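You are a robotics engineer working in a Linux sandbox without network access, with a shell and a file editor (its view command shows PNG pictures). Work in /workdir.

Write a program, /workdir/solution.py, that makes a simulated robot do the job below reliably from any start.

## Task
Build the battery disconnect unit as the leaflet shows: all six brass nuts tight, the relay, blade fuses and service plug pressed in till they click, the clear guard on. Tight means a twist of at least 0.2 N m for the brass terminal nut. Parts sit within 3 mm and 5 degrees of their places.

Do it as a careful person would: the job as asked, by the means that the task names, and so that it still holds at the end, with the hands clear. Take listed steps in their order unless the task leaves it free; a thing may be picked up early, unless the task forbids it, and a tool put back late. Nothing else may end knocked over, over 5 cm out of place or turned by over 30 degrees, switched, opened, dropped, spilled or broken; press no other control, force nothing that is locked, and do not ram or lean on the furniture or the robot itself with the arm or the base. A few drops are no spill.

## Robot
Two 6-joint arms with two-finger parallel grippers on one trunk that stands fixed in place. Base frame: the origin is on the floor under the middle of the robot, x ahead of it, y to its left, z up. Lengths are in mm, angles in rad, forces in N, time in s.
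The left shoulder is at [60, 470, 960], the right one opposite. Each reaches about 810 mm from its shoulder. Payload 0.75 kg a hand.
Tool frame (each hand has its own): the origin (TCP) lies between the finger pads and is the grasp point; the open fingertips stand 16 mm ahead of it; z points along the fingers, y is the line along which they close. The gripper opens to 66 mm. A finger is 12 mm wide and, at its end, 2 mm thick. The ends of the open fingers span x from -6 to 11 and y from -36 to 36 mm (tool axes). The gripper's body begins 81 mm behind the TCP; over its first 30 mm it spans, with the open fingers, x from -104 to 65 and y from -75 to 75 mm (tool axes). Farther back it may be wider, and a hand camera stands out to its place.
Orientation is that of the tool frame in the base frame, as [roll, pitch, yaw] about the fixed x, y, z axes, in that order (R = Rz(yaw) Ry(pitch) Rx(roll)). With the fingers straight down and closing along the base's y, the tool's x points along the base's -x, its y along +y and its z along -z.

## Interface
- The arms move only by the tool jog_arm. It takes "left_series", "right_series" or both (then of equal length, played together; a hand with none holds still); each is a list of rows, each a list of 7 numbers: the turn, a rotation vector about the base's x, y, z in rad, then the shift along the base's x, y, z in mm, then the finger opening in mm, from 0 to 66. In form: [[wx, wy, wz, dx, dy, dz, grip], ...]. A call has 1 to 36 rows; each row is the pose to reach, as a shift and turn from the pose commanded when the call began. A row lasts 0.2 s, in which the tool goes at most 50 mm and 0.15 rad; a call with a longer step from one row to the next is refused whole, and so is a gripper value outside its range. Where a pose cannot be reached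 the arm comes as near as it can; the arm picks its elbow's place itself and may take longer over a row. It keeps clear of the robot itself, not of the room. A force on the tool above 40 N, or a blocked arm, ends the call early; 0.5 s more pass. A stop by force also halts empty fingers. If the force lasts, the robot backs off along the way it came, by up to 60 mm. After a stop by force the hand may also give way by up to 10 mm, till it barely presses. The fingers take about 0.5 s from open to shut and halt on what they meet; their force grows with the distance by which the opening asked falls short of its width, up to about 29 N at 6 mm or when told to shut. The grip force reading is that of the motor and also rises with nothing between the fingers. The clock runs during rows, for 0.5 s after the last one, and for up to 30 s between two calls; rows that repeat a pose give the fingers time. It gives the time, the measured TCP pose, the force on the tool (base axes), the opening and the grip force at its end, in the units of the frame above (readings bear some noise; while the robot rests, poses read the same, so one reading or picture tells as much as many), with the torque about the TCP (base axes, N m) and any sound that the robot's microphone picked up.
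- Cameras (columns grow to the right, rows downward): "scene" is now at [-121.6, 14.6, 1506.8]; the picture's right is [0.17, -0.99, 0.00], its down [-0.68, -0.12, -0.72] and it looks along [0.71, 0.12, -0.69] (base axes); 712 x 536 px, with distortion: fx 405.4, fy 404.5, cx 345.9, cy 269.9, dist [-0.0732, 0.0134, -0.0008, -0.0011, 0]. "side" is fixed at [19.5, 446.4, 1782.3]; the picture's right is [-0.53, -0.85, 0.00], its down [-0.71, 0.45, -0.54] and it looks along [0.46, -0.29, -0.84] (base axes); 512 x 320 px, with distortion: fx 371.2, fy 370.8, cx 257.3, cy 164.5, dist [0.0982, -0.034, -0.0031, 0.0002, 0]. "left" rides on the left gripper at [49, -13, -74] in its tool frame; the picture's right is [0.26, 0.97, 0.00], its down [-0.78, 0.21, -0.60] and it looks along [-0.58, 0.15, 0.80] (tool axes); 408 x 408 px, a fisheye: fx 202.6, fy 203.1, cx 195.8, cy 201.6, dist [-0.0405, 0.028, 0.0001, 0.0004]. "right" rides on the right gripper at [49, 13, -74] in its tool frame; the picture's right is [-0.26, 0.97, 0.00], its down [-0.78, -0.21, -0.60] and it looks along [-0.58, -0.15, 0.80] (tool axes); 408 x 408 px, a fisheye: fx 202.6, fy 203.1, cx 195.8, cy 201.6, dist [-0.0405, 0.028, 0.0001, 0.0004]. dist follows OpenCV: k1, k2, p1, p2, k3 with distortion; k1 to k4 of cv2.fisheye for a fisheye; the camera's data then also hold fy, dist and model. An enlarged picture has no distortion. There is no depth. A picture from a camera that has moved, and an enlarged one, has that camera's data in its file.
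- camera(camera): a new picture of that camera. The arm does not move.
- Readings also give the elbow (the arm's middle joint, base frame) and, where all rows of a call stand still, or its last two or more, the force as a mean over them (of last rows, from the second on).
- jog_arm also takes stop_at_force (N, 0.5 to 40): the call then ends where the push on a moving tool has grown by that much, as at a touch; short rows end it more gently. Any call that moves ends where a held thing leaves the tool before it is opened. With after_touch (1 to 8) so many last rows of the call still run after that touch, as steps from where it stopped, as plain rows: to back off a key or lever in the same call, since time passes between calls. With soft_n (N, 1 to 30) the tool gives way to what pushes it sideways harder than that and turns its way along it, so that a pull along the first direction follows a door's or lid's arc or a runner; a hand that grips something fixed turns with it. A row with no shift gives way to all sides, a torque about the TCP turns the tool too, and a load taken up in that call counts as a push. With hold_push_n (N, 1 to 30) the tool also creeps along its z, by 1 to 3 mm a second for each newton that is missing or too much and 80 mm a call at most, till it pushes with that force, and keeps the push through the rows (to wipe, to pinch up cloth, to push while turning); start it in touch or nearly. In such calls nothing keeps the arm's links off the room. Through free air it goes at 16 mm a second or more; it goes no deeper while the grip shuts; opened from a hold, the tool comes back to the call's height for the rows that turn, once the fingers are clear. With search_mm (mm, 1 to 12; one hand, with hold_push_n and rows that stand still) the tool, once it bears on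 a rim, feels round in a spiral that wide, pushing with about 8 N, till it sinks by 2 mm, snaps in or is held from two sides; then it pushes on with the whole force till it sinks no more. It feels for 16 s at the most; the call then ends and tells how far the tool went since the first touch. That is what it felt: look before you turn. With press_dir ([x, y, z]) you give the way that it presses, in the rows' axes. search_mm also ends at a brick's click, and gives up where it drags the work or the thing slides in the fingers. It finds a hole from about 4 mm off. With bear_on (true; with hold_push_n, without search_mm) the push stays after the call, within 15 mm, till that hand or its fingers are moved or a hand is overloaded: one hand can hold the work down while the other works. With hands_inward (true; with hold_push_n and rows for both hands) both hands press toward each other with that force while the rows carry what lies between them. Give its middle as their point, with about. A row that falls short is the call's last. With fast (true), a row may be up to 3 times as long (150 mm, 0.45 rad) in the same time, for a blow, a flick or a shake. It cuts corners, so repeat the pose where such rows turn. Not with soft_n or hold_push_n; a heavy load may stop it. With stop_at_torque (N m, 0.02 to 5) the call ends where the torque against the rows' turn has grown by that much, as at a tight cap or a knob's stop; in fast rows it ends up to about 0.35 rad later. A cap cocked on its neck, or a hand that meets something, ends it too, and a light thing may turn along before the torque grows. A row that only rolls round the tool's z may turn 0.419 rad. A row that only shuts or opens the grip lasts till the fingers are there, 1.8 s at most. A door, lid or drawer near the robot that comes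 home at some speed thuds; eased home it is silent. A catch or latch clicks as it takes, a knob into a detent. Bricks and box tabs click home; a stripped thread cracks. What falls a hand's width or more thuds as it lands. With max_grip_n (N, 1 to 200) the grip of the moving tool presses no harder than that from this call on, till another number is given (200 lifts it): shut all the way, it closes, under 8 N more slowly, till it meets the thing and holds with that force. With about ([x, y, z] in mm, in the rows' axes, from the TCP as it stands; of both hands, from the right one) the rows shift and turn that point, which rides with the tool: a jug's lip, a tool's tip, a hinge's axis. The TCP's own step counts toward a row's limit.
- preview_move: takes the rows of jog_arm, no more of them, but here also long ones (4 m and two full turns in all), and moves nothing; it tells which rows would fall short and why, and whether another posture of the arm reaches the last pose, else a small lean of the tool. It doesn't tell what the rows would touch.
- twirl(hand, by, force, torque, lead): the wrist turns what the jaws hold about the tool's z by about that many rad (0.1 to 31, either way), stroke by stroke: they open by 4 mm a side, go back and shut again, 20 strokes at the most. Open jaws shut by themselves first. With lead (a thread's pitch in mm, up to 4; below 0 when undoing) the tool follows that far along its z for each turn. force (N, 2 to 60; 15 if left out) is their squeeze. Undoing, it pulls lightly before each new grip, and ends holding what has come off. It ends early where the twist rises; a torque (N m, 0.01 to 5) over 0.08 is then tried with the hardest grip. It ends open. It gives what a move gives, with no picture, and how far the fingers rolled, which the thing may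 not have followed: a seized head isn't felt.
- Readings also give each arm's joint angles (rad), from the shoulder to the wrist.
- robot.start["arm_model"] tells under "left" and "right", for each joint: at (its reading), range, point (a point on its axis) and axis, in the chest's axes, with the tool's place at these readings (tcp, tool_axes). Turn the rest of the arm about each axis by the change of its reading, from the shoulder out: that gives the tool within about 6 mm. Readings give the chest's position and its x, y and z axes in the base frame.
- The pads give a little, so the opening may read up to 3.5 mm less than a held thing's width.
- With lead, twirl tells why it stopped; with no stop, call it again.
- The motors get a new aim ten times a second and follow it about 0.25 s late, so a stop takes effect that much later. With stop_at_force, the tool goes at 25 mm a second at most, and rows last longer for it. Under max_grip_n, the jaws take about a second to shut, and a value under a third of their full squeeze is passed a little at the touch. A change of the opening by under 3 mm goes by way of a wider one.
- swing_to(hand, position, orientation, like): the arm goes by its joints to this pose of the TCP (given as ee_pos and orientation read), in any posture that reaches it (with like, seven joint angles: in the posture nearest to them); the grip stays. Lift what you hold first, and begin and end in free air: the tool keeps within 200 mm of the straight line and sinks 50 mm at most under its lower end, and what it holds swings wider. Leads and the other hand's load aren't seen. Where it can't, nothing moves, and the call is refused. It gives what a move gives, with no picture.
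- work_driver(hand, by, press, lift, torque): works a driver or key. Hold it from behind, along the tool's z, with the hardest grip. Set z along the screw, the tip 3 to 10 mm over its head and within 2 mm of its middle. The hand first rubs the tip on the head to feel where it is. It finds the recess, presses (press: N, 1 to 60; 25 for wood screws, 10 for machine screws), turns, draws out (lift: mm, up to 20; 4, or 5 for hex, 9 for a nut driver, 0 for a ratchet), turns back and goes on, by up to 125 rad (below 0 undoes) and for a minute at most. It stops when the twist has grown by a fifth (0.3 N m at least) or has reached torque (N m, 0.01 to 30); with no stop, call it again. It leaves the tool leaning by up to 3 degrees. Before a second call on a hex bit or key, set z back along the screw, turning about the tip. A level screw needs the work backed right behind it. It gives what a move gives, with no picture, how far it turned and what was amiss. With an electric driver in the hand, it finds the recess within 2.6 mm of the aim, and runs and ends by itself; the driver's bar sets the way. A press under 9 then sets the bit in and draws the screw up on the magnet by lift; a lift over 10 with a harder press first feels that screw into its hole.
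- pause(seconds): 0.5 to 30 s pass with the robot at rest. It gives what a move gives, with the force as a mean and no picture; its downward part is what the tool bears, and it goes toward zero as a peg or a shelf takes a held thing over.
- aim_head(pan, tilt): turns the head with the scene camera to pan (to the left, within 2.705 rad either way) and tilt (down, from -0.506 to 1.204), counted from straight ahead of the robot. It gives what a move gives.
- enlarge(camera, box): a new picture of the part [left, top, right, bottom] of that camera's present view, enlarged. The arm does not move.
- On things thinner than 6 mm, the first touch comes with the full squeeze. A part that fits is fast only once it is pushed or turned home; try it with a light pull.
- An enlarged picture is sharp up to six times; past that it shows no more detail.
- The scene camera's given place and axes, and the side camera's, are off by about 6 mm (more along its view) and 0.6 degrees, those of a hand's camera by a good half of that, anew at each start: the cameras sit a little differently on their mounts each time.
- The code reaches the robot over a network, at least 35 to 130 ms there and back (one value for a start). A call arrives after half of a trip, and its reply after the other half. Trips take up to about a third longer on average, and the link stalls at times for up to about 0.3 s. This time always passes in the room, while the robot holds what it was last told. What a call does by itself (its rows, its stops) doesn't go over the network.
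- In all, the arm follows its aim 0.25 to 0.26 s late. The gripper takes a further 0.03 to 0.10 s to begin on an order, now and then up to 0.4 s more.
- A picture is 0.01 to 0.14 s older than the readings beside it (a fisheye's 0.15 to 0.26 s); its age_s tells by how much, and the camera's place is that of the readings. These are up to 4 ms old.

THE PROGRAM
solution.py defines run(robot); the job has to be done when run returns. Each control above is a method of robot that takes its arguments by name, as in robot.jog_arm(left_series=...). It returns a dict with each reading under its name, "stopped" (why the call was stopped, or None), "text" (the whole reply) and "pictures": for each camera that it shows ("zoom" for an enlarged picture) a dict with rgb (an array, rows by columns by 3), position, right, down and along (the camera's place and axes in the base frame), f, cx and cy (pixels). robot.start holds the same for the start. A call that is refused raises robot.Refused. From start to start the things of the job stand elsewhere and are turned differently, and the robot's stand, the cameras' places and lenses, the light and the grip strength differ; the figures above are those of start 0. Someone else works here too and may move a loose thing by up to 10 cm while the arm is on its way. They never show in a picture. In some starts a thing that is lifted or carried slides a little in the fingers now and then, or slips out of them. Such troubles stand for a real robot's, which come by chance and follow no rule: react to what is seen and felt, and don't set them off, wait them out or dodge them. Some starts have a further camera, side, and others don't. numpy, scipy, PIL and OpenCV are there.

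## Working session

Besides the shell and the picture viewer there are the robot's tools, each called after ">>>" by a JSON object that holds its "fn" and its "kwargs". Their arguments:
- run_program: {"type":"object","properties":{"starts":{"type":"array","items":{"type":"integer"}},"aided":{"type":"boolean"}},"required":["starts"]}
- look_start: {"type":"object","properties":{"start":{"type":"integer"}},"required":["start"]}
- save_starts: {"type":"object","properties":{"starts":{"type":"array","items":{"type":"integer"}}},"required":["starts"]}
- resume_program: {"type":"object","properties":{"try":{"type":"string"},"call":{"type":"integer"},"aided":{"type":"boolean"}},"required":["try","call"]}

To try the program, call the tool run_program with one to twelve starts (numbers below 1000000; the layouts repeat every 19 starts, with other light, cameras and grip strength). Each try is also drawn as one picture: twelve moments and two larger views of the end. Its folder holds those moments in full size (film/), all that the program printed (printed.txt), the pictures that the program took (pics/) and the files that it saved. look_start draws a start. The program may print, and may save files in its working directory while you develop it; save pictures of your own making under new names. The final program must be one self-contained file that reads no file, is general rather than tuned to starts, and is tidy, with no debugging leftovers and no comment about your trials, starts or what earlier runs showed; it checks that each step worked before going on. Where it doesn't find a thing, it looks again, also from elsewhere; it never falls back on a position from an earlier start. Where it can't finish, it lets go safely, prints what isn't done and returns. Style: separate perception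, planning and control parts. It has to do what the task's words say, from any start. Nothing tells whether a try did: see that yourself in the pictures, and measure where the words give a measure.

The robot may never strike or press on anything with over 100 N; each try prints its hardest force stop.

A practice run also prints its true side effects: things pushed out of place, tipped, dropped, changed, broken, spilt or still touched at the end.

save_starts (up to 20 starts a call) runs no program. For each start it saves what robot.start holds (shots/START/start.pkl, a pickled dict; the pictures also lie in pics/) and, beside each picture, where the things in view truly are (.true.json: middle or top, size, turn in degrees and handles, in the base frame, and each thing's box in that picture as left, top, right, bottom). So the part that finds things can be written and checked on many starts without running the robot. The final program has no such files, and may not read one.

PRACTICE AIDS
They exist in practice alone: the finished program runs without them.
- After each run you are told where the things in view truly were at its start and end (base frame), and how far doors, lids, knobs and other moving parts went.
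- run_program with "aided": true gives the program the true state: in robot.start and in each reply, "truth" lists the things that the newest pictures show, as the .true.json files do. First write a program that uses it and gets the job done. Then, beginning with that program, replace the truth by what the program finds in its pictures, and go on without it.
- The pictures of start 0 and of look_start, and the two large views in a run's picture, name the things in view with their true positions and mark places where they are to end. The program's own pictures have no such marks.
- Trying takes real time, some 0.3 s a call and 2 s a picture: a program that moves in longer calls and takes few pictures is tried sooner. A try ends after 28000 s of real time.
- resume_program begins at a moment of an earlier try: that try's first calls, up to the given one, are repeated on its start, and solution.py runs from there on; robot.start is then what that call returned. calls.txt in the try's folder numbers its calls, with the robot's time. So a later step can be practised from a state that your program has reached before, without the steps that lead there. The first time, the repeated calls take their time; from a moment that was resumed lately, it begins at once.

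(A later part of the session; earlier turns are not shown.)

```bash
cd /workdir; cat src/i_planning.py
```

```text
from h_sight import *  # build: drop
from collections import namedtuple  # build: import

# ----------------------------------------------------------------------------
# Planning: how to hold each thing, and where it belongs
# ----------------------------------------------------------------------------

PINCH = np.array([3.0, 0.0, 11.0])      # where the pads bear, in the tool frame
HOVER = 35.0                            # a hand comes to a hold, and leaves it, from so far above
PITCH = 1.25                            # of the studs' thread
NUT_OPENING = 34.0                      # how far the fingers open between two strokes

Grip = namedtuple("Grip", "centre axis width cost", defaults=[0.0])
# depth: how far the thing sinks in from where it first meets the chassis; sights: where it does so; entered: the depth that shows it is in.
Place = namedtuple("Place", "name kind pose depth sights entered clicks", defaults=[2.5, False])
Move = namedtuple("Move", "arm hold width opening goal final")


def around(axis, start, degrees):
    return [rot_exp(axis * a * DEG) @ start for a in degrees]


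GRIPS = {
    CHASSIS: [Grip((0, 0, 46), axis, 19.5) for axis in around(UP, Y_AXIS, range(0, 180, 15))],
    CONTACTOR: [Grip((0, 0, 38), axis, 41.4, 2 * axis[0] ** 2) for axis in around(UP, Y_AXIS, (0, -18, 18, -34, 34))]
    + [Grip((0, 0, 22), axis, 41.4, 2.0) for axis in around(UP, Y_AXIS, range(0, 180, 30))],
    SENSOR: [Grip((0, 0, 2), Y_AXIS, 29.8), Grip((0, 0, 8), X_AXIS, 39.4, 0.8), Grip((0, 0, 0), UP, 22, 0.5)],
    MAIN_FUSE: [Grip((0, 0, 0), axis, 25.8) for axis in around(X_AXIS, Y_AXIS, range(0, 180, 12))],
    NUT: [Grip((0, 0, 11.5), axis, 26.8) for axis in around(UP, X_AXIS, range(15, 180, 30))],
    BARRIER: [Grip((x, 0, 55), Y_AXIS, 3, abs(x) / 60) for x in (0, -35, 35)],
    RELAY: [Grip((0, 0, 27), axis, 27.7) for axis in (X_AXIS, Y_AXIS)],
    RESISTOR: [Grip((0, 0, 11), Y_AXIS, 13.7), Grip((0, 0, 11), X_AXIS, 47.8, 0.3)],
    **{kind: [Grip((x, 0, 23), Y_AXIS, 28.7, abs(x) / 8) for x in (0, -2.2, 2.2, -4.2, 4.2)] + [Grip((0, 0, 26), X_AXIS, 7.2, 0.2)]
       for kind in BLADE_FUSES},
    GUARD: [Grip((x, 0, 85), Y_AXIS, 16, abs(x) / 20) for x in (0, -14, 14)],
    PLUG: [Grip((0, 0, 48), X_AXIS, 13.8), Grip((0, 0, 48), Y_AXIS, 39.5), Grip((0, 0, 28), Y_AXIS, 47.6, 0.6), Grip((0, 0, 29), X_AXIS, 23.7, 0.3)],
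}

UPRIGHT, ON_FACE, ON_SIDE = [np.eye(3)], [rot_y(a * DEG) for a in (90, -90)], [rot_x(a * DEG) for a in (90, -90)]
RESTS = {
    CONTACTOR: UPRIGHT, SENSOR: UPRIGHT + ON_SIDE, NUT: UPRIGHT, RELAY: ON_FACE + ON_SIDE, RESISTOR: UPRIGHT + ON_SIDE,
    MAIN_FUSE: [rot_x(a * DEG) for a in range(0, 360, 36)], PLUG: UPRIGHT + ON_FACE, **{kind: ON_FACE for kind in BLADE_FUSES},
}

BAR_ENDS = np.array([(-47.5, 0, 0), (47.5, 0, 0)])
BARS = [Place("back contactor", CONTACTOR, shift(47.5, POST_Y[1], FLOOR), 15.2, BAR_ENDS + 45 * UP),
        Place("front contactor", CONTACTOR, shift(47.5, POST_Y[0], FLOOR), 15.2, BAR_ENDS + 45 * UP),
        Place("main fuse", MAIN_FUSE, shift(-47.5, POST_Y[1], 64.5), 12.2, BAR_ENDS),
        Place("current sensor", SENSOR, shift(-47.5, POST_Y[0], 68.3), 12.2, BAR_ENDS - 4 * UP)]
NUTS = [Place(f"{row} {column} nut", NUT, shift(x, y, top - 8.9), 8.9, [6 * UP], 1.2)
        for row, y in zip(("back", "front"), POST_Y[::-1]) for column, x, top in zip(("left", "middle", "right"), POST_X, STUD_TOP)]
PLATE = Place("barrier plate", BARRIER, shift(0, 36, FLOOR), 25.6, [(-108, 0, 0), (108, 0, 0)])
SMALL_PARTS = [Place("relay", RELAY, shift(-26, SOCKET_Y, 20.7), 10.8, [4 * UP], clicks=True),
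               Place("resistor", RESISTOR, shift(-92.1, SOCKET_Y, FLOOR), 10.4, [(-30, 0, 0), (30, 0, 0)])]
SMALL_PARTS += [Place(kind.name, kind, shift(x, SOCKET_Y, 19.5), 12, [4 * UP], clicks=True) for kind, x in zip(BLADE_FUSES, FUSE_X.values())]
COVER = Place("guard", GUARD, shift(0, 36, FLOOR), 9.8, [(x, y, 10) for x in (-127, 127) for y in (-67, 67)])
SERVICE = Place("service plug", PLUG, shift(108, SOCKET_Y, 19.5), 16, [6 * UP], clicks=True)


class Holds:
    """The ways to hold a kind of thing: poses of the tool in the thing's frame, with the width between the fingers and a cost."""

    def __init__(self, kind):
        holds = []
        for grip in GRIPS[kind]:
            start = -UP if abs(grip.axis[2]) < 1e-6 else X_AXIS
            for z, y in itertools.product(around(grip.axis, start, np.arange(0, 360, 7.5)), (grip.axis, -grip.axis)):
                R = np.c_[np.cross(y, z), y, z]
                holds.append((make_pose(R, grip.centre - R @ PINCH), grip.width, grip.cost))
        self.poses, self.widths, self.costs = (np.array(column) for column in zip(*holds))

    def usable(self, R):
        """The holds that come from above, with the fingers side by side, when the thing is turned by R."""
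        heights = R[2] @ self.poses[:, :3, :3]
        return np.flatnonzero((heights[:, 2] < -math.cos(56 * DEG)) & (np.abs(heights[:, 1]) < math.sin(33 * DEG)))


def raised(T, by):
    """Poses of the tool, backed off upward between the planes of its pads."""
    y = T[..., :3, 1]
    result = T.copy()
    result[..., :3, 3] += by * unit(UP - y * y[..., 2:])
    return result


def posture_cost(arm, T, hover=HOVER):
    """How awkward it is for the arm to hold its tool at these poses; inf where it can't, or can't leave them."""
    q = arm.model.solve(T)
    slack = np.minimum(joint_slack(q), joint_slack(arm.model.solve(raised(T, hover))))
    tilt, lean = np.arccos(np.clip(-T[..., 2, 2], -1, 1)), T[..., 2, 1]
    cost = (tilt / (42 * DEG)) ** 2 + (lean / 0.33) ** 2 + 1.2 * np.exp(-np.abs(slack) / 0.04) + (np.maximum(0, BENT + 0.25 - q[..., 2]) / 0.3) ** 2
    return np.where(slack > 0.015, cost, np.inf)


class Planner:
    """Finds holds, regrasps and ways that keep clear of everything."""

    REGRASP = 3.0       # the cost of setting a thing down and taking it anew

    def __init__(self, world, arms):
        self.world, self.arms = world, arms
        self.holds = functools.cache(Holds)

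    def obstacles(self, arm, without=()):
        return self.world.bodies(without) + self.world.furniture + [b for other in self.arms if other is not arm for b in other.bodies()]

    def gap(self, body, obstacles, limit, ground_bonus=0.0):
        gaps = [body.gap_to(other, limit) for other in obstacles if norm(other.middle() - body.middle()) < other.shape.radius + body.shape.radius + limit]
        return min([limit, body.corners()[:, 2].min() - self.world.bench_z + ground_bonus] + gaps)

    def clearance(self, arm, q, opening, obstacles, limit=6.0):
        """The least gap round the arm; the parts far from the fingertips must keep farther off."""
        least = limit
        for body, extra in list(zip(arm.bodies(q, opening), (15, 10, 3, 0, 0)))[::-1]:
            least = min(least, self.gap(body, obstacles, limit + extra) - extra)
            if least < 0:
                break
        return least

    def access(self, arm, T, width, obstacles, plays=(6.0, 3.0)):
        """What it costs to bring open fingers to the pose T, and how wide they then open."""
        best = np.inf, None
        for play in plays:
            opening, gap = min(WIDEST, width + 2 * play), np.inf
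            for by in (0, 12, HOVER):
                gap = min(gap, self.clearance(arm, arm.model.solve(raised(T, by)), opening, obstacles, 3.0) if gap > 0.8 else gap)
            if gap > 0.8:
                best = min(best, (0.25 * (3 - gap) + 0.1 * (plays[0] - play), opening))
            if best[0] < 0.3:
                break
        return best

    def _ways_to_hold(self, thing, poses, most, hover=HOVER, plays=(6.0, 3.0)):
        """The best ways to hold the thing at any of these poses: {(arm, hold): (cost, opening, pose)}."""
        holds, options, ways = self.holds(thing.kind), [], {}
        for (a, arm), pose in itertools.product(enumerate(self.arms), poses):
            usable = holds.usable(pose[:3, :3])
            costs = posture_cost(arm, pose @ holds.poses[usable], hover) + holds.costs[usable] / 2
            options += [(cost, a, h, pose) for cost, h in zip(costs, usable) if cost < np.inf]
        obstacles, checked = [self.obstacles(arm, [thing]) for arm in self.arms], [0] * len(self.arms)
        for cost, a, h, pose in sorted(options, key=lambda option: option[0]):
            if (a, h) not in ways and checked[a] < most:
                checked[a] += 1
                extra, opening = self.access(self.arms[a], pose @ holds.poses[h], holds.widths[h], obstacles[a] + [Body(thing.shape, pose)], plays)
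                if extra < np.inf:
                    ways[a, h] = cost + extra, opening, pose
        return ways

    def next_move(self, thing, goals, depth=0.0, shunned=()):
        """The first move of the cheapest chain that takes the thing to one of the goals, and the chain's cost."""
        holds = self.holds(thing.kind)
        goals = np.array([goal @ make_pose(turn) for goal in goals for turn in thing.kind.turns])
        best = self._direct(thing, goals, depth, shunned)
        if best[0] > self.REGRASP + 2 and thing.kind in RESTS:
            starts = {key: way for key, way in self._ways_to_hold(thing, [thing.pose], 90).items() if key not in shunned}
            ends = self._ways_to_hold(thing, goals, 120, depth + 15, (3.0,))
            cost, (a, h), rest = self._by_rests(thing, starts, ends)
            if cost < best[0]:
                best = cost, Move(self.arms[a], holds.poses[h], holds.widths[h], starts[a, h][1], rest, False)
        return best

    def _direct(self, thing, goals, depth, shunned):
        holds, options, best = self.holds(thing.kind), [], (np.inf, None)
        usable = holds.usable(thing.pose[:3, :3])
        for a, arm in enumerate(self.arms):
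            G = holds.poses[usable]
            ends = goals[:, None] @ G
            fitting = (ends[..., 2, 2] < -math.cos(56 * DEG)) & (np.abs(ends[..., 2, 1]) < math.sin(20 * DEG))
            costs = 0.7 * posture_cost(arm, thing.pose @ G) + holds.costs[usable] + np.where(fitting, posture_cost(arm, ends, depth + 15), np.inf)
            options += [(costs[g, k], a, usable[k], g) for g, k in np.argwhere(np.isfinite(costs)) if (a, usable[k]) not in shunned]
        obstacles, picks = [self.obstacles(arm, [thing]) for arm in self.arms], {}
        for cost, a, h, g in sorted(options)[:400]:
            if cost > best[0] - 0.1:
                break
            arm, G, width = self.arms[a], holds.poses[h], holds.widths[h]
            if (a, h) not in picks:
                picks[a, h] = self.access(arm, thing.pose @ G, width, obstacles[a] + [thing])
            cost += picks[a, h][0]
            if cost < best[0]:
                cost += self.access(arm, goals[g] @ G, width, obstacles[a], (3.0,))[0]
            if cost < best[0]:
                best = cost, Move(arm, G, width, picks[a, h][1], goals[g], True)
        return best

    def free_spots(self, thing, keep_off=()):
        """Places on the bench with room round them."""
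        grid = np.stack(np.meshgrid(np.arange(-480, 481, 20.0), np.arange(-180, 161, 20.0), [0.0]), -1).reshape(-1, 3)
        spots = apply(self.world.bench, grid)
        spots[:, 2] = self.world.ground(spots)
        room = np.full(len(spots), 50.0)
        for body, height in itertools.product(self.world.bodies([thing]) + self.world.furniture + list(keep_off), (5, 14)):
            if body not in self.world.trays:
                room = np.minimum(room, body.gap(spots + height * UP, 50))
        for tray in self.world.trays:
            for low, high in zip(tray.shape.low[1:], tray.shape.high[1:]):
                local = apply(inverse(tray.pose), spots)[:, :2]
                room = np.minimum(room, np.linalg.norm(local - np.clip(local, low[:2], high[:2]), axis=1))
        return spots[room > 24], room[room > 24]

    def rest_at(self, kind, R, spot):
        corners = kind.shape.hull @ R.T
        return make_pose(R, spot - np.r_[(R @ kind.shape.middle)[:2], corners[:, 2].min()])

    def can_rest(self, thing, pose, keep_off=()):
        """Whether the thing would lie on level ground at this pose, clear of the others."""
        body = Body(thing.shape, pose)
        points = apply(pose, thing.shape.cloud[::3])
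        points = (points[points[:, 2] < points[:, 2].min() + MAT + 3, None] + 5 * np.array([X_AXIS, -X_AXIS, Y_AXIS, -Y_AXIS])).reshape(-1, 3)
        if np.ptp(self.world.ground(points)) > 0 or not self.world.on_bench(points, 12).all():
            return False
        body.pose = shift(z=8.5) @ pose
        return self.gap(body, self.world.bodies([thing]) + self.world.furniture + list(keep_off), 8.0) > 7.5

    def _rests(self, thing):
        """Poses in which the thing could be set down, in groups that differ only by place and yaw, and what each costs."""
        spots, room = self.free_spots(thing)
        reach = np.array([np.linalg.norm((spots - arm.chain.shoulder)[:, :2], axis=1) for arm in self.arms])
        costs = (50 - room) / 40 + np.linalg.norm(spots - thing.middle(), axis=1) / 1000
        shared, near = np.argsort(reach.max(0) + 40 * costs)[:36], np.argsort(costs + np.maximum(reach.min(0) - 520, 0) / 100)[:40:3]
        chosen = np.union1d(shared, near)
        yaws = [rot_z(a * DEG) for a in range(0, 30 if thing.kind is NUT else 360, 15)]
        for R in RESTS[thing.kind]:
            turned = np.array([self.rest_at(thing.kind, yaw @ R, np.zeros(3)) for yaw in yaws])
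            yield np.concatenate([shift(*spot) @ turned for spot in spots[chosen]]), np.repeat(costs[chosen], len(yaws))

    def _by_rests(self, thing, starts, ends):
        """The cheapest chain from a hold in starts to one in ends by way of one or two rests: its cost, first hold and first rest."""
        holds, count = self.holds(thing.kind), len(self.holds(thing.kind).poses)
        poses, rest_costs, links = [], [], []
        for group, costs in self._rests(thing):
            usable = holds.usable(group[0, :3, :3])
            tips = group[0] @ holds.poses[usable] @ np.array([(x, y, 16, 1) for x in (-2.5, 8.5) for y in (-16, 16)]).T
            usable = usable[tips[:, 2].min(1) > Body(thing.shape, group[0]).corners()[:, 2].min() + 0.8]
            for a, arm in enumerate(self.arms):
                table = posture_cost(arm, group[:, None] @ holds.poses[usable]) + holds.costs[usable] / 2
                i, k = np.nonzero(np.isfinite(table))
                links.append((i + len(poses), a * count + usable[k], table[i, k]))
            poses += list(group)
            rest_costs += list(costs + self.REGRASP)
        rest, hold, cost = (np.concatenate(column) for column in zip(*links))
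        rest_costs, first, last = np.array(rest_costs), np.full(2 * count, np.inf), np.full(2 * count, np.inf)
        for values, ways in ((first, starts), (last, ends)):
            for (a, h), way in ways.items():
                values[a * count + h] = way[0]
        sound = set()
        for _ in range(150):
            onward, to_go = [], last
            for _ in range(2):
                from_rest = np.full(len(poses), np.inf)
                np.minimum.at(from_rest, rest, cost + to_go[hold])
                onward.append((cost + to_go[hold], cost + (from_rest + rest_costs)[rest]))
                to_go = last.copy()
                np.minimum.at(to_go, hold, onward[-1][1])
            total = first[hold] + onward[1][1]
            if not len(total) or total.min() == np.inf:
                break
            chain = [total.argmin()]
            for taking, setting in ((onward[1][0], onward[0][1]), (onward[0][0], None)):
                chain.append(np.where(rest == rest[chain[-1]], taking, np.inf).argmin())
                further = np.inf if setting is None else np.where(hold == hold[chain[-1]], setting, np.inf)
                if np.min(further) >= last[hold[chain[-1]]]:
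                    break
                chain.append(further.argmin())
            for k in (k for k in chain if k not in sound):
                (a, h), pose = divmod(hold[k], count), poses[rest[k]]
                if not self.can_rest(thing, pose):
                    rest_costs[rest[k]] = np.inf
                    break
                obstacles = self.obstacles(self.arms[a], [thing]) + [Body(thing.shape, pose)]
                if self.access(self.arms[a], pose @ holds.poses[h], holds.widths[h], obstacles, (4.0,))[0] == np.inf:
                    cost[k] = np.inf
                    break
                sound.add(k)
            else:
                return total.min(), divmod(hold[chain[0]], count), poses[rest[chain[0]]]
        return np.inf, (0, 0), None

    def chassis_goal(self):
        """Where both arms reach all of the chassis: drawn up to the bench's front edge."""
        corners = apply(inverse(self.world.bench), self.world.chassis.corners())
        return shift(*self.world.bench[:3, 1] * (BENCH_Y[0] - corners[:, 1].min())) @ self.world.chassis.pose

    def lane(self, goal):
        """The room that the chassis needs on its way to goal."""
        corners = np.vstack([apply(T, CHASSIS.shape.hull * (1.06, 1.06, 1)) for T in (self.world.chassis.pose, goal)])
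        outline = corners[ConvexHull(corners[:, :2]).vertices, :2]
        outline = cv2.boxPoints(cv2.minAreaRect(outline.astype(np.float32)))
        return Body(Shape([Piece([(*xy, self.world.bench_z + z) for xy in outline for z in (0, 60)], "clear")]), np.eye(4))

    def aside(self, thing, keep_off, shunned=()):
        """The best move that sets the thing down, lying as it does, somewhere with room."""
        spots, room = self.free_spots(thing, keep_off)
        holds, best = self.holds(thing.kind), (np.inf, None)
        R = levelled(thing.pose[:3, :3])
        turned = np.array([self.rest_at(thing.kind, rot_z(a * DEG) @ R, np.zeros(3)) for a in range(0, 360, 30)])
        poses, spot_costs = np.concatenate([shift(*spot) @ turned for spot in spots]), np.repeat((50 - room) / 15 + np.linalg.norm(spots - thing.middle(), axis=1) / 300, len(turned))
        starts = [(way[0], key, way[1]) for key, way in self._ways_to_hold(thing, [thing.pose], 30).items() if key not in shunned]
        for cost, (a, h), opening in sorted(starts)[:12]:
            arm, obstacles = self.arms[a], self.obstacles(self.arms[a], [thing])
            costs = cost + spot_costs + posture_cost(arm, poses @ holds.poses[h])
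            for k in np.argsort(costs)[:40]:
                if costs[k] < best[0] - 0.05 and self.can_rest(thing, poses[k], keep_off):
                    extra = self.access(arm, poses[k] @ holds.poses[h], holds.widths[h], obstacles, (4.0,))[0]
                    if costs[k] + extra < best[0]:
                        best = costs[k] + extra, Move(arm, holds.poses[h], holds.widths[h], opening, poses[k], False)
        return best

    def strokes(self, nut, centre):
        """The best way to turn a nut whose place is at this point: the arm, and the tool's poses through a stroke, about the point."""
        options, yaws = [], np.arange(0, -720, -7.5) * DEG
        for arm, tilt in itertools.product(self.arms, np.array([0, 10, -10, 17, -17, 24, -24, 31, -31, 38, -38, 45, -45]) * DEG):
            R = rot_y(tilt) @ rot_x(math.pi)
            poses = np.array([make_pose(rot_z(yaw)) for yaw in yaws]) @ make_pose(R, (0, 0, 12) - R @ (PINCH * (tilt != 0, 0, 1)))
            q, high = (arm.model.solve(shift(*centre + z * UP) @ poses) for z in (0, 12))
            usable = (np.minimum(joint_slack(q), joint_slack(high)) > 0.03) & (high[:, 2] > 0.8)
            usable[1:] &= np.abs(np.diff(q[:, 5])) < 1
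            for first in np.flatnonzero(usable[1:49] & ~usable[:48]) + 1:
                last = first + np.argmin(np.r_[usable[first:], False])
                options.append((arm, tilt, poses[first:last], q[first:last]))

        def cost(tilt, count):
            return (10 / max(count - 1, 0.1) + (0.4 if tilt == 0 else 1)) * (1 + tilt ** 2)

        best = np.inf, None, None
        for arm, tilt, poses, q in sorted(options, key=lambda option: cost(option[1], len(option[2]))):
            if cost(tilt, len(poses)) < best[0]:
                obstacles = self.obstacles(arm, [nut])
                clear = np.r_[False, [self.clearance(arm, angles, NUT_OPENING, obstacles, 3.0) > 1.0 for angles in q], False]
                for first, last in np.flatnonzero(np.diff(clear)).reshape(-1, 2):
                    if last - first > 2 and cost(tilt, last - first) < best[0]:
                        best = cost(tilt, last - first), arm, poses[first:last]
        if best[1] is None:
            raise Trouble("no arm has room to turn the nut")
        return best[1:]

    def lifted(self, arm, q, height):
        """A posture like q with the tool at least so high, drawn in toward the shoulder where the arm is too short."""
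        T = arm.model.pose(q)
        inward = unit((arm.chain.shoulder - T[:3, 3]) * (1, 1, 0))
        for pull in range(0, 200, 10):
            result = arm.model.solve(shift(*pull * inward + max(0, height - T[2, 3]) * UP) @ T)
            if joint_slack(result) > min(0.02, joint_slack(q) - 0.01) and result[2] > BENT and abs(result[5] - q[5]) < 1:
                return result
        return q

    def route(self, arm, goal, opening, held=None):
        """Joint waypoints from where the arm is to the posture goal, as low as is clear. held: (thing, its pose in the tool frame)."""
        start, obstacles = arm.joints(), self.obstacles(arm, held[:1] if held else ())

        def gap(q):
            least = self.clearance(arm, q, opening, obstacles, 14.0)
            return min(least, self.gap(Body(held[0].shape, arm.model.pose(q) @ held[1]), obstacles, 14.0)) if held else least

        at_ends, best = (gap(start), gap(goal)), (-np.inf, None)
        lowest = max(arm.model.pose(q)[2, 3] for q in (start, goal))
        for rise in (None, 0, 30, 60, 100, 150, 210):
            corners = [start] + [self.lifted(arm, q, lowest + rise) for q in (start, goal) if rise is not None] + [goal]
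            samples, way = [], [0.0]
            for a, b in zip(corners, corners[1:]):
                step = arm.chain.jacobian((a + b) / 2) @ (b - a)
                length = norm(step[:3]) + 100 * norm(step[3:])
                count = int(length / 15) + 1
                samples += list(np.linspace(a, b, count + 1)[1:])
                way += list(way[-1] + np.arange(1, count + 1) * length / count)
            spare = np.inf
            for q, gone in zip(samples, way[1:]):
                spare = min(spare, gap(q) - min(12.0, at_ends[0] - 2 + gone / 12, at_ends[1] - 2 + (way[-1] - gone) / 12))
                if spare < min(0, best[0]):
                    break
            if spare >= 0:
                return samples
            best = max(best, (spare, samples), key=lambda option: option[0])
        if best[0] < -9:
            raise Trouble(f"no clear way for the {arm.side} arm")
        return best[1]

    def lookouts(self, arm, count=60):
        """Postures, well clear of everything, from which the hand's camera sees the chassis."""
        random, found, obstacles = np.random.default_rng(0), [], self.obstacles(arm)
        target = apply(self.world.chassis.pose, (0, 0, 40))
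        for _ in range(4000):
            offset = np.array([random.uniform(-220, 20), -arm.chain.sign * random.uniform(-60, 260), random.uniform(100, 150)])
            heading = math.atan2(*(target + offset - arm.chain.shoulder)[1::-1]) + random.uniform(-0.9, 0.9)
            T = make_pose(tool_axes(random.uniform(0, 0.9), heading, random.uniform(-math.pi, math.pi)), target + offset)
            q, sight = arm.model.solve(T), unit(apply(inverse(T @ arm.model.mount()), target))
            if joint_slack(q) > 0.08 and q[2] > 0.9 and sight[2] > 0.85 and self.clearance(arm, q, WIDEST, obstacles, 40.0) > 35:
                found.append(q)
                if len(found) == count:
                    break
        return found
```

```bash
cd /workdir; cat src/j_skills.py src/d_models.py
```

```text
from i_planning import *  # build: drop

# ----------------------------------------------------------------------------
# Control: the skills
# ----------------------------------------------------------------------------


class Worker:
    """The robot at its bench."""

    def __init__(self, robot):
        self.link, self.world = Link(robot), World()
        self.arms = [Arm(self.link, side) for side in SIDES]
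        self.eyes, self.planner = Eyes(self.link, self.world, self.arms), Planner(self.world, self.arms)

    @staticmethod
    def rest_posture(arm):
        return arm.chain.solve(make_pose(tool_axes(0, 0, math.pi), (270, -610 * arm.chain.sign, 1020)))

    def clear_view(self):
        """Takes both arms out of the head's view, before anything is known of the bench."""
        for arm in self.arms:
            arm.resync()
            arm.glide([self.planner.lifted(arm, arm.joints(), 1020), self.rest_posture(arm)])

    def travel(self, arm, q, opening=None):
        opening = arm.opening if opening is None else opening
        arm.glide(self.planner.route(arm, q, max(opening, arm.width()), arm.held), 120 if arm.held else 190, opening)

    def park(self, arm):
        if np.abs(arm.joints() - self.rest_posture(arm)).max() > 0.1:
            self.travel(arm, self.rest_posture(arm))

    def calibrate(self, arm, views=9):
        """Looks at the chassis from the postures in which the arm's model is least sure."""
        lookouts = self.planner.lookouts(arm)
        for _ in range(2 * views):
            if len(arm.model.sightings) >= views or not lookouts:
                break
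            if arm.model.sightings:
                k = np.argmax([np.linalg.slogdet(arm.model.doubt(q))[1] - 0.15 * norm(q - arm.joints()) for q in lookouts])
            else:
                k = np.argmin([arm.model.pose(q)[2, 2] + abs(q[3]) + abs(q[5]) / 3 for q in lookouts])
            self.travel(arm, lookouts.pop(k), WIDEST)
            self.eyes.take_bearings(arm)
        if len(arm.model.sightings) < 4:
            raise Trouble(f"the {arm.side} hand's camera could not find the chassis")
        self.park(arm)

    def make_way(self, arm):
        for other in self.arms:
            if other is not arm:
                self.park(other)

    def take(self, thing, move):
        """Picks a thing up. Tells whether it lay as the move was planned for."""
        arm, planned = move.arm, thing.pose
        self.make_way(arm)
        self.travel(arm, arm.model.solve(raised(planned @ move.hold, HOVER)), move.opening)
        if not self.eyes.inspect(thing, arm):
            raise Trouble(f"the {thing.kind.name} is not where it was")
        far, turn = thing.kind.off(thing.pose, planned)
        print("take: off", far, turn / DEG)  # build: drop
        if far > 4 or turn > 8 * DEG:
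            return False
        T = thing.pose @ move.hold
        arm.glide(arm.line(raised(T, HOVER - 8), T), 40)
        arm.settle(T)
        print("at grasp", difference(arm.pose(), T) * [1, 1, 1, 57, 57, 57])  # build: drop
        grasped = inverse(arm.pose()) @ thing.pose
        arm.grip(0)
        print("width", arm.width(), move.width, self.link.readings[arm.side + "_finger_force"])  # build: drop
        if not -5 < arm.width() - move.width < 3:
            raise Trouble(f"the fingers did not close on the {thing.kind.name}")
        centre = apply(grasped @ move.hold, PINCH)
        arm.held = thing, shift(y=-centre[1]) @ turned_about(grasped, rotation_between((grasped @ move.hold)[:3, 1], Y_AXIS), centre)
        arm.glide(arm.line(raised(arm.pose(), HOVER)), 60)
        before = arm.held[1]  # build: drop
        if not self.eyes.see_held(arm):
            raise Trouble(f"the {thing.kind.name} is not in the hand")
        print("in hand", difference(arm.held[1], before) * [1, 1, 1, 57, 57, 57], arm.width())  # build: drop
        return True

    def let_go(self, arm, play=3.0):
        """Opens the fingers and draws the hand up."""
        arm.held = None
        arm.grip(arm.width() + 2 * play + 3)
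        self.back_off(arm)

    def back_off(self, arm):
        T = arm.pose()
        heights = [by for by in np.arange(10, HOVER + 1, 5) if joint_slack(arm.model.solve(raised(T, by))) > -0.1]
        arm.glide(arm.line(raised(T, max(heights, default=10))), 60)

    def set_down(self, arm, pose):
        thing, grasp = arm.held
        T = pose @ inverse(grasp)
        self.travel(arm, arm.model.solve(raised(T, 25)))
        arm.glide(arm.line(raised(T, -1.0)), 35)
        self.let_go(arm)
        self.eyes.inspect(thing, arm)
        print("set down", thing.kind.off(thing.pose, pose))  # build: drop

    def aim(self, arm, goal, height, sights):
        """Brings the held thing to so far over its goal on the chassis. Gives the chassis' pose as the arm's model sees it."""
        chassis = self.world.chassis.pose
        self.travel(arm, arm.model.solve(chassis @ shift(z=height + 12) @ goal @ inverse(arm.held[1])))
        for _ in range(3):
            T = chassis @ shift(z=height) @ goal @ inverse(arm.held[1])
            arm.glide(arm.line(T), 30)
            chassis = self.eyes.see_seat(arm, apply(chassis @ goal, sights))
            change = difference(chassis @ shift(z=height) @ goal @ inverse(arm.held[1]), T)
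            print("aim", change * [1, 1, 1, 57, 57, 57], difference(chassis, self.world.chassis.pose) * [1, 1, 1, 57, 57, 57])  # build: drop
            if norm(change[:3]) < 1.5 and norm(change[3:]) < 1.5 * DEG:
                break
        return chassis

    def enter(self, arm, chassis, goal, place):
        """Lowers the held thing onto its place, a little aside at each new attempt. Tells whether it went in."""
        for k in range(8):
            aside = shift(*0.45 * math.sqrt(k) * np.array([math.cos(2.4 * k), math.sin(2.4 * k)]))
            above, below = (chassis @ aside @ shift(z=place.depth + z) @ goal @ inverse(arm.held[1]) for z in (3.5, -place.entered - 3.5))
            arm.glide(arm.line(above, below), 12)
            off = difference(inverse(chassis) @ arm.held[0].pose, goal)
            print("enter", k, place.depth, off * [1, 1, 1, 57, 57, 57], arm.force())  # build: drop
            if off[2] < place.depth - place.entered:
                return True
        return False

    def seat(self, arm, goal, place):
        """Puts the held thing into its place and lets go of it."""
        thing = arm.held[0]
        chassis = self.aim(arm, goal, place.depth + 5, place.sights)
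        if not self.enter(arm, chassis, goal, place):
            raise Trouble(f"the {place.name} did not go in")
        if place.kind is not NUT:
            for force in (0, 6, 12, 18, 24) if place.clicks else (2,):
                self.link.sounds.clear()
                arm.press(chassis @ goal @ inverse(arm.held[1]), force)
                print("press", force, difference(inverse(chassis) @ thing.pose, goal) * [1, 1, 1, 57, 57, 57], arm.force(), self.link.sounds)  # build: drop
                if any("click" in sound for sound in self.link.sounds):
                    break
        arm.ease()
        self.let_go(arm)
        self.eyes.inspect(thing, arm)
        print("seated", place.name, difference(inverse(chassis) @ thing.pose, goal) * [1, 1, 1, 57, 57, 57])  # build: drop
        thing.place = place

    def screw(self, nut):
        """Turns a nut that sits on its stud, stroke by stroke, till it is tight."""
        end = (self.world.chassis.pose @ nut.place.pose)[:3, 3]
        arm, poses = self.planner.strokes(nut, end)
        upright = tilt_of(poses[0]) > math.pi - 0.01
        print("strokes", arm.side, len(poses), 180 - tilt_of(poses[0]) / DEG)  # build: drop
        self.make_way(arm)
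        self.travel(arm, arm.model.solve(raised(shift(*nut.pose[:3, 3]) @ poses[0], 25)), NUT_OPENING)
        self.eyes.inspect(nut, arm)
        centre, turns = nut.pose[:3, 3].copy(), (len(poses) - 1) * 7.5 / 360
        arm.glide(arm.line(shift(*centre) @ poses[0]), 40)
        for k in range(int(9 / turns) + 1):
            stroke = arm.model.solve(shift(*centre) @ poses)
            if upright:
                arm.ease(stroke[0])
            start = arm.pose()  # build: drop
            arm.grip(0)
            width = arm.width()  # build: drop
            stop = arm.send(self._sweep(arm, stroke, upright), stop_at_torque=0.25)
            print(k, stop, width, arm.width(), (difference(start, shift(*centre) @ poses[0]))[:3], (difference(arm.pose(), shift(*centre) @ poses[-1]) * [1, 1, 1, 57, 57, 57]), self.link.readings[arm.side + "_ft_torque"])  # build: drop
            if stop:
                break
            arm.grip(NUT_OPENING)
            centre[2] = max(centre[2] - PITCH * turns, end[2])
            arm.send(self._sweep(arm, arm.model.solve(shift(*centre) @ poses)[::-1], upright))
        for _ in range(3):  # build: drop
            T = turned_about(arm.pose(), rot_z(-0.06), centre)  # build: drop
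            arm.follow([arm.model.solve(T)] * 2)  # build: drop
            print("   more", difference(arm.pose(), T) * [1, 1, 1, 57, 57, 57], self.link.readings[arm.side + "_ft_torque"], arm.width())  # build: drop
        arm.ease()
        self.let_go(arm)
        self.eyes.inspect(nut, arm)
        print("screwed", nut.pose[:3, 3] - end, self.link.sounds)  # build: drop

    @staticmethod
    def _sweep(arm, stroke, upright):
        if not upright:
            return arm.commands_for(list(stroke[1:]) + [stroke[-1]])
        return [np.r_[arm.command[:5], stroke[-1, 5]]]
from a_geometry import *  # build: drop

# ----------------------------------------------------------------------------
# The things of the job, as the leaflet shows them
# ----------------------------------------------------------------------------
# The chassis' frame: x to the right, y to the back, z up from the bench.

FLOOR = 16.0                        # the top of the chassis' plate
POST_X, POST_Y = (-95.0, 0.0, 95.0), (0.0, 72.0)
POST_TOP, STUD_TOP = (62.2, 59.2, 59.2), (75.2, 75.2, 72.2)
BAR = 3.0                           # the thickness of a terminal bar
SOCKET_Y = -75.0
FUSE_X = {"yellow": 14.0, "green": 40.0, "blue": 66.0}
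MAT = 8.0                           # the thickness of a kit's mat


def chassis_pieces():
    pieces = [box(span(0, 256.5), span(0, 209.5), (-3.8, 11), "steel"), box(span(0, 267.6), span(0, 217.6), (11, FLOOR), "black", 1.5)]
    pieces += [box(span(0, 267.6), y, (13, 25.8), "black", 1.5) for y in ((-37, -32), (103.8, 108.8))]
    pieces += [box(span(x, 5), (-37, 108.8), (13, 25.8), "black", 1.5) for x in (-131.3, 131.3)]
    for y, colour in zip(POST_Y, ("white", "red")):
        for x, top, stud in zip(POST_X, POST_TOP, STUD_TOP):
            pieces += [drum(x, y, (FLOOR, 25.9), 24.3, colour), drum(x, y, (25.9, 31.3), 24.3, colour, 19.5),
                       drum(x, y, (31.3, top - 13.7), 19.5, colour), drum(x, y, (top - 13.7, top - 7.2), 19.5, colour, 24.3),
                       drum(x, y, (top - 7.2, top), 24.3, colour), disc(x, y, top, 17.7, "brass"),
                       drum(x, y, (top, stud), 6.8, "steel", sides=16)]
    pieces += [box(span(x, 15.4), span(36, 13.4), (FLOOR, 41.6), "slate") for x in (-112.1, 112.1)]
    pieces += [box(span(-26, 29.5), span(SOCKET_Y, 29.5), (FLOOR, 31.5), "slate"), patch(span(-26, 7.2), span(SOCKET_Y, 19.1), 31.5, "hole")]
    for colour, x in FUSE_X.items():
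        pieces += [box(span(x, 13.7), span(SOCKET_Y, 32.5), (FLOOR, 31.5), "slate"), patch(span(x, 4.1), span(SOCKET_Y, 23.2), 31.5, "hole"),
                   patch(span(x, 14), span(-99, 10), FLOOR, colour)]
    pieces += [box(span(108, 27.9), span(SOCKET_Y, 51.9), (FLOOR, 35.5), "orange"), patch(span(108, 11), span(SOCKET_Y, 37), 35.5, "hole")]
    return pieces + [drum(x, SOCKET_Y, (FLOOR, 26.4), 2.6, "steel", sides=8) for x in (-122.1, -62.1)]


def left_tray_pieces():
    holders = [box(span(x, 23.4), span(y, 9.6), (MAT, 23.2), "black") for x in (-80, 80) for y in (-26.3, -12.7)]
    return [box(span(0, 278.5), span(0, 329.5), (-3, MAT), "mat", 2.0)] + holders


def right_tray_pieces():
    pieces = [box(span(0, 279), span(0, 330.3), (-3, MAT), "mat", 2.6)]
    for x in (-104, -32, 32, 104):
        pieces += [box(span(x, 7.6), span(40.7, 29.4), (MAT, 22.3), "black")]
        pieces += [box(span(x, 7.6), span(y, 4.6), (22.3, 25.3), "black") for y in (28.3, 53.1)]
    pieces += [box(span(0, 33.8), span(-34.7, 33.8), (MAT, 21.6), "black"), box(span(80, 29.7), span(-34.7, 55.7), (MAT, 26.7), "black")]
    return pieces + [box(span(x, 17.8), span(-109.7, 35.7), (MAT, 21.6), "black") for x in (-70, 0, 70)]


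def drilled_bar(length, width, z, material, pitch=95.0, bore=9.5):
    holes = [disc(x, 0, level, bore, "hole", facing) for x in span(0, pitch) for level, facing in zip(z, (-1, 1))]
    return [box(span(0, length), span(0, width), z, material)] + holes


def contactor_pieces():
    return [drum(0, 0, (0, 36.2), 41.3, "black"), drum(0, 0, (36.2, 50), 41.5, "cream")] + drilled_bar(118.7, 19.5, (44, 47), "copper")


def sensor_pieces():
    pieces = [box(span(0, 39.4), span(0, 29.8), span(0, 22), "blue", 2.0), patch(span(0, 16.1), span(0, 10.4), 11, "black")]
    return pieces + drilled_bar(118.7, 19.7, span(-3.8, BAR), "copper")


def main_fuse_pieces():
    rings = (((-5.4, 5.4), 25.8, "red"), ((-25.8, -17.3), 26.1, "steel"), ((-17.3, -5.4), 25.6, "white"),
             ((5.4, 17.3), 25.6, "white"), ((17.3, 25.8), 26.1, "steel"))
    return [drum(0, 0, *r).moved(rot_y(math.pi / 2)) for r in rings] + drilled_bar(118.6, 19.7, span(0, BAR), "steel")


def nut_pieces():
    return [drum(0, 0, (5, 16), 27.7, "brass", sides=12), drum(0, 0, (0, 5), 17, "steel"), disc(0, 0, 16, 8.6, "hole"), disc(0, 0, 0, 8.6, "hole", -1)]


def resistor_pieces():
    return [box(span(0, 47.8), span(0, 13.7), (2, 17.4), "brass")] + drilled_bar(72, 17.9, (0, 2), "brass", 60.0, 5.8)


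def blades(thickness, inner, outer, length, material):
    return [box(span(0, thickness), y, (0, length), material) for y in ((-outer, -inner), (inner, outer))]


def relay_pieces():
    pieces = [box(span(0, 27.7), span(0, 27.7), (10.8, 37), "white", 2.2), patch(span(0, 18), span(0, 18), 37, "black")]
    return pieces + blades(6, 1.5, 8.7, 10.8, "steel")


def blade_fuse_pieces(colour):
    pieces = [box(span(0, 7.2), span(0, 28.7), (11.8, 30.2), colour), box(span(0, 8.2), span(0, 28.8), (30.2, 33.8), colour)]
    return pieces + blades(2.6, 2.9, 10.8, 11.8, "steel")


def plug_pieces():
    pieces = [box(span(0, 23.7), span(0, 47.6), (15.8, 35.8), "orange", 3.2), box(span(0, 13.8), span(0, 39.5), (32.8, 55.8), "orange", 3.2)]
    slots = [Piece([(x, y, z) for y, z in ((-11.7, 43), (11.7, 43), (11.7, 49), (-11.7, 49))], "black", face=(np.sign(x), 0, 0)) for x in span(0, 13.8)]
    return pieces + slots + blades(9.8, 4.3, 17.9, 15.8, "copper")


def barrier_pieces():
    return [box(span(0, 223.7), span(0, 3), (0, 64), "cream")]


def guard_top_pieces():
    signs = [Piece([(s * 58.1, s * 14.9, 73.9), (s * 92, s * 14.9, 73.9), (s * 75, -s * 14.9, 73.9)], "yellow", face=UP) for s in (-1, 1)]
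    return signs + [box(span(0, 69.6), span(0, 16), (73.6, 94), "orange", 3.0)]


def guard_pieces():
    pieces = guard_top_pieces() + [box(span(0, 254), span(0, 134), (71, 73.8), "clear", edges=False)]
    for z, material, thickness in (((11.5, 16.6), "orange", 0.2), ((67.6, 72.6), "orange", 0.2), ((0, 71), "clear", 3.0)):
        for s in (-1, 1):
            pieces += [box(span(0, 254.9), sorted((s * 67.5, s * (67.5 - thickness))), z, material, edges=material != "clear"),
                       box(sorted((s * 127.45, s * (127.45 - thickness))), span(0, 135), z, material, edges=material != "clear")]
    return pieces


def finger_pieces(side):
    """A finger of the shut hand, in the tool frame. The inner faces meet at the tips and part toward the palm."""
    sections = ((16, -2.5, 8.5, 0, 1.5), (-40, -23, 23, 6.3, 27), (-53, -27, 31, 7.8, 28), (-60, -25, 31, 8, 28), (-74, -18, 23, 8, 28))
    return [Piece([(x, side * y, z) for z, x0, x1, y0, y1 in pair for x in (x0, x1) for y in (y0, y1)], "finger", edges=False)
            for pair in zip(sections, sections[1:])]


def palm_pieces(side):
    """The rest of the hand: the rail, the wrist, the big camera on its bracket and the small camera."""
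    boxes = (((-34, 34), (-76, 76), (-98, -76)), ((-32, 32), (-30, 30), (-215, -98)), ((-104, -30), (-23, 23), (-130, -81)),
             ((32, 66), span(13 if side == "right" else -13, 26), (-98, -66)))
    return [box(*bounds, material, edges=False) for bounds, material in zip(boxes, ["finger"] * 3 + ["clear"])]


FINGER_SHAPES = {side: Shape(finger_pieces(side)) for side in (-1, 1)}
PALM_SHAPES = {side: Shape(palm_pieces(side)) for side in ("left", "right")}
FOREARM_SHAPE = Shape([box((-35, 35), (-45, 45), (-320, 30), "finger", edges=False)])
UPPER_ARM_SHAPE = Shape([box((-35, 35), (-45, 45), (0, 320), "finger", edges=False), box((0, 95), (-45, 45), (265, 335), "finger", edges=False)])


def hand_bodies(side, T, opening):
    return [Body(PALM_SHAPES[side], T)] + [Body(shape, T @ shift(y=s * opening / 2)) for s, shape in FINGER_SHAPES.items()]


HALF_TURN = rot_z(math.pi)
X_AXIS, Y_AXIS = np.eye(3)[:2]


class Kind:
    """A kind of thing.

    marks: the materials by which it is sought, each with the radius in which it shows.
    turns: the rotations that leave it as it is.  level: it only ever stands upright.
    plain: the pieces that show their colours plainly, if not all do.
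    """

    def __init__(self, name, pieces, marks=(), count=1, turns=(HALF_TURN,), level=False, plain=None, weight=0.2):
        self.name, self.shape, self.marks, self.count, self.level = name, Shape(pieces), marks, count, level
        self.weight = weight
        self.plain = Shape(plain) if plain else self.shape
        self.turns = np.array([np.eye(3), *turns])

    def look_alikes(self, T):
        """Other poses in which its main piece has the same outline."""
        low, high = self.shape.low[0], self.shape.high[0]
        flips = [rot_x(math.pi), rot_y(math.pi)] + [rot_z(math.pi / 2)] * int(abs((high - low) @ (1, -1, 0)) < 1)
        known, poses = list(self.turns), []
        for R in flips:
            if not self.level and min(norm(R - turn) for turn in known) > 0.1:
                known += list(R @ self.turns)
                poses.append(T @ turned_about(np.eye(4), R, (low + high) / 2))
        return poses

    def nearest(self, T, S):
        """Of the poses that are the same as T by its symmetry, the one nearest to S."""
        return T @ make_pose(self.turns[np.einsum("ij,sij->s", S[:3, :3], T[:3, :3] @ self.turns).argmax()])

    def off(self, T, S):
        """How far two of its poses are apart (mm and rad), allowing for its symmetry."""
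        return norm(apply(T, self.shape.middle) - apply(S, self.shape.middle)), norm(difference(self.nearest(T, S), S)[3:])


CHASSIS = Kind("chassis", chassis_pieces(), (("orange", 12), ("red", 90)), turns=(), level=True)
TRAYS = (Kind("left mat", left_tray_pieces()), Kind("right mat", right_tray_pieces()))
CONTACTOR = Kind("contactor", contactor_pieces(), (("cream", 10), ("copper", 30), ("black", 25)), count=2, weight=0.85)
SENSOR = Kind("current sensor", sensor_pieces(), (("blue", 10), ("copper", 30)))
MAIN_FUSE = Kind("main fuse", main_fuse_pieces(), (("red", 6), ("white", 12)), turns=(HALF_TURN, rot_x(math.pi), rot_y(math.pi)))
NUT = Kind("nut", nut_pieces(), (("brass", 7),), count=6, turns=[rot_z(k * 30 * DEG) for k in range(1, 12)])
BARRIER = Kind("barrier plate", barrier_pieces(), (("cream", 22),), level=True)
RELAY = Kind("relay", relay_pieces(), (("white", 10), ("black", 14)))
RESISTOR = Kind("resistor", resistor_pieces(), (("brass", 10),))
BLADE_FUSES = [Kind(colour + " blade fuse", blade_fuse_pieces(colour), ((colour, 7),)) for colour in FUSE_X]
GUARD = Kind("guard", guard_pieces(), (("orange", 12), ("yellow", 70)), level=True, plain=guard_top_pieces())
PLUG = Kind("service plug", plug_pieces(), (("orange", 12),))
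PARTS = [CONTACTOR, SENSOR, MAIN_FUSE, NUT, BARRIER, RELAY, RESISTOR, *BLADE_FUSES, GUARD, PLUG]


class Thing(Body):
    def __init__(self, kind, pose):
        super().__init__(kind.shape, pose)
        self.kind = kind
        self.place = None       # its place on the chassis, once it is there
```

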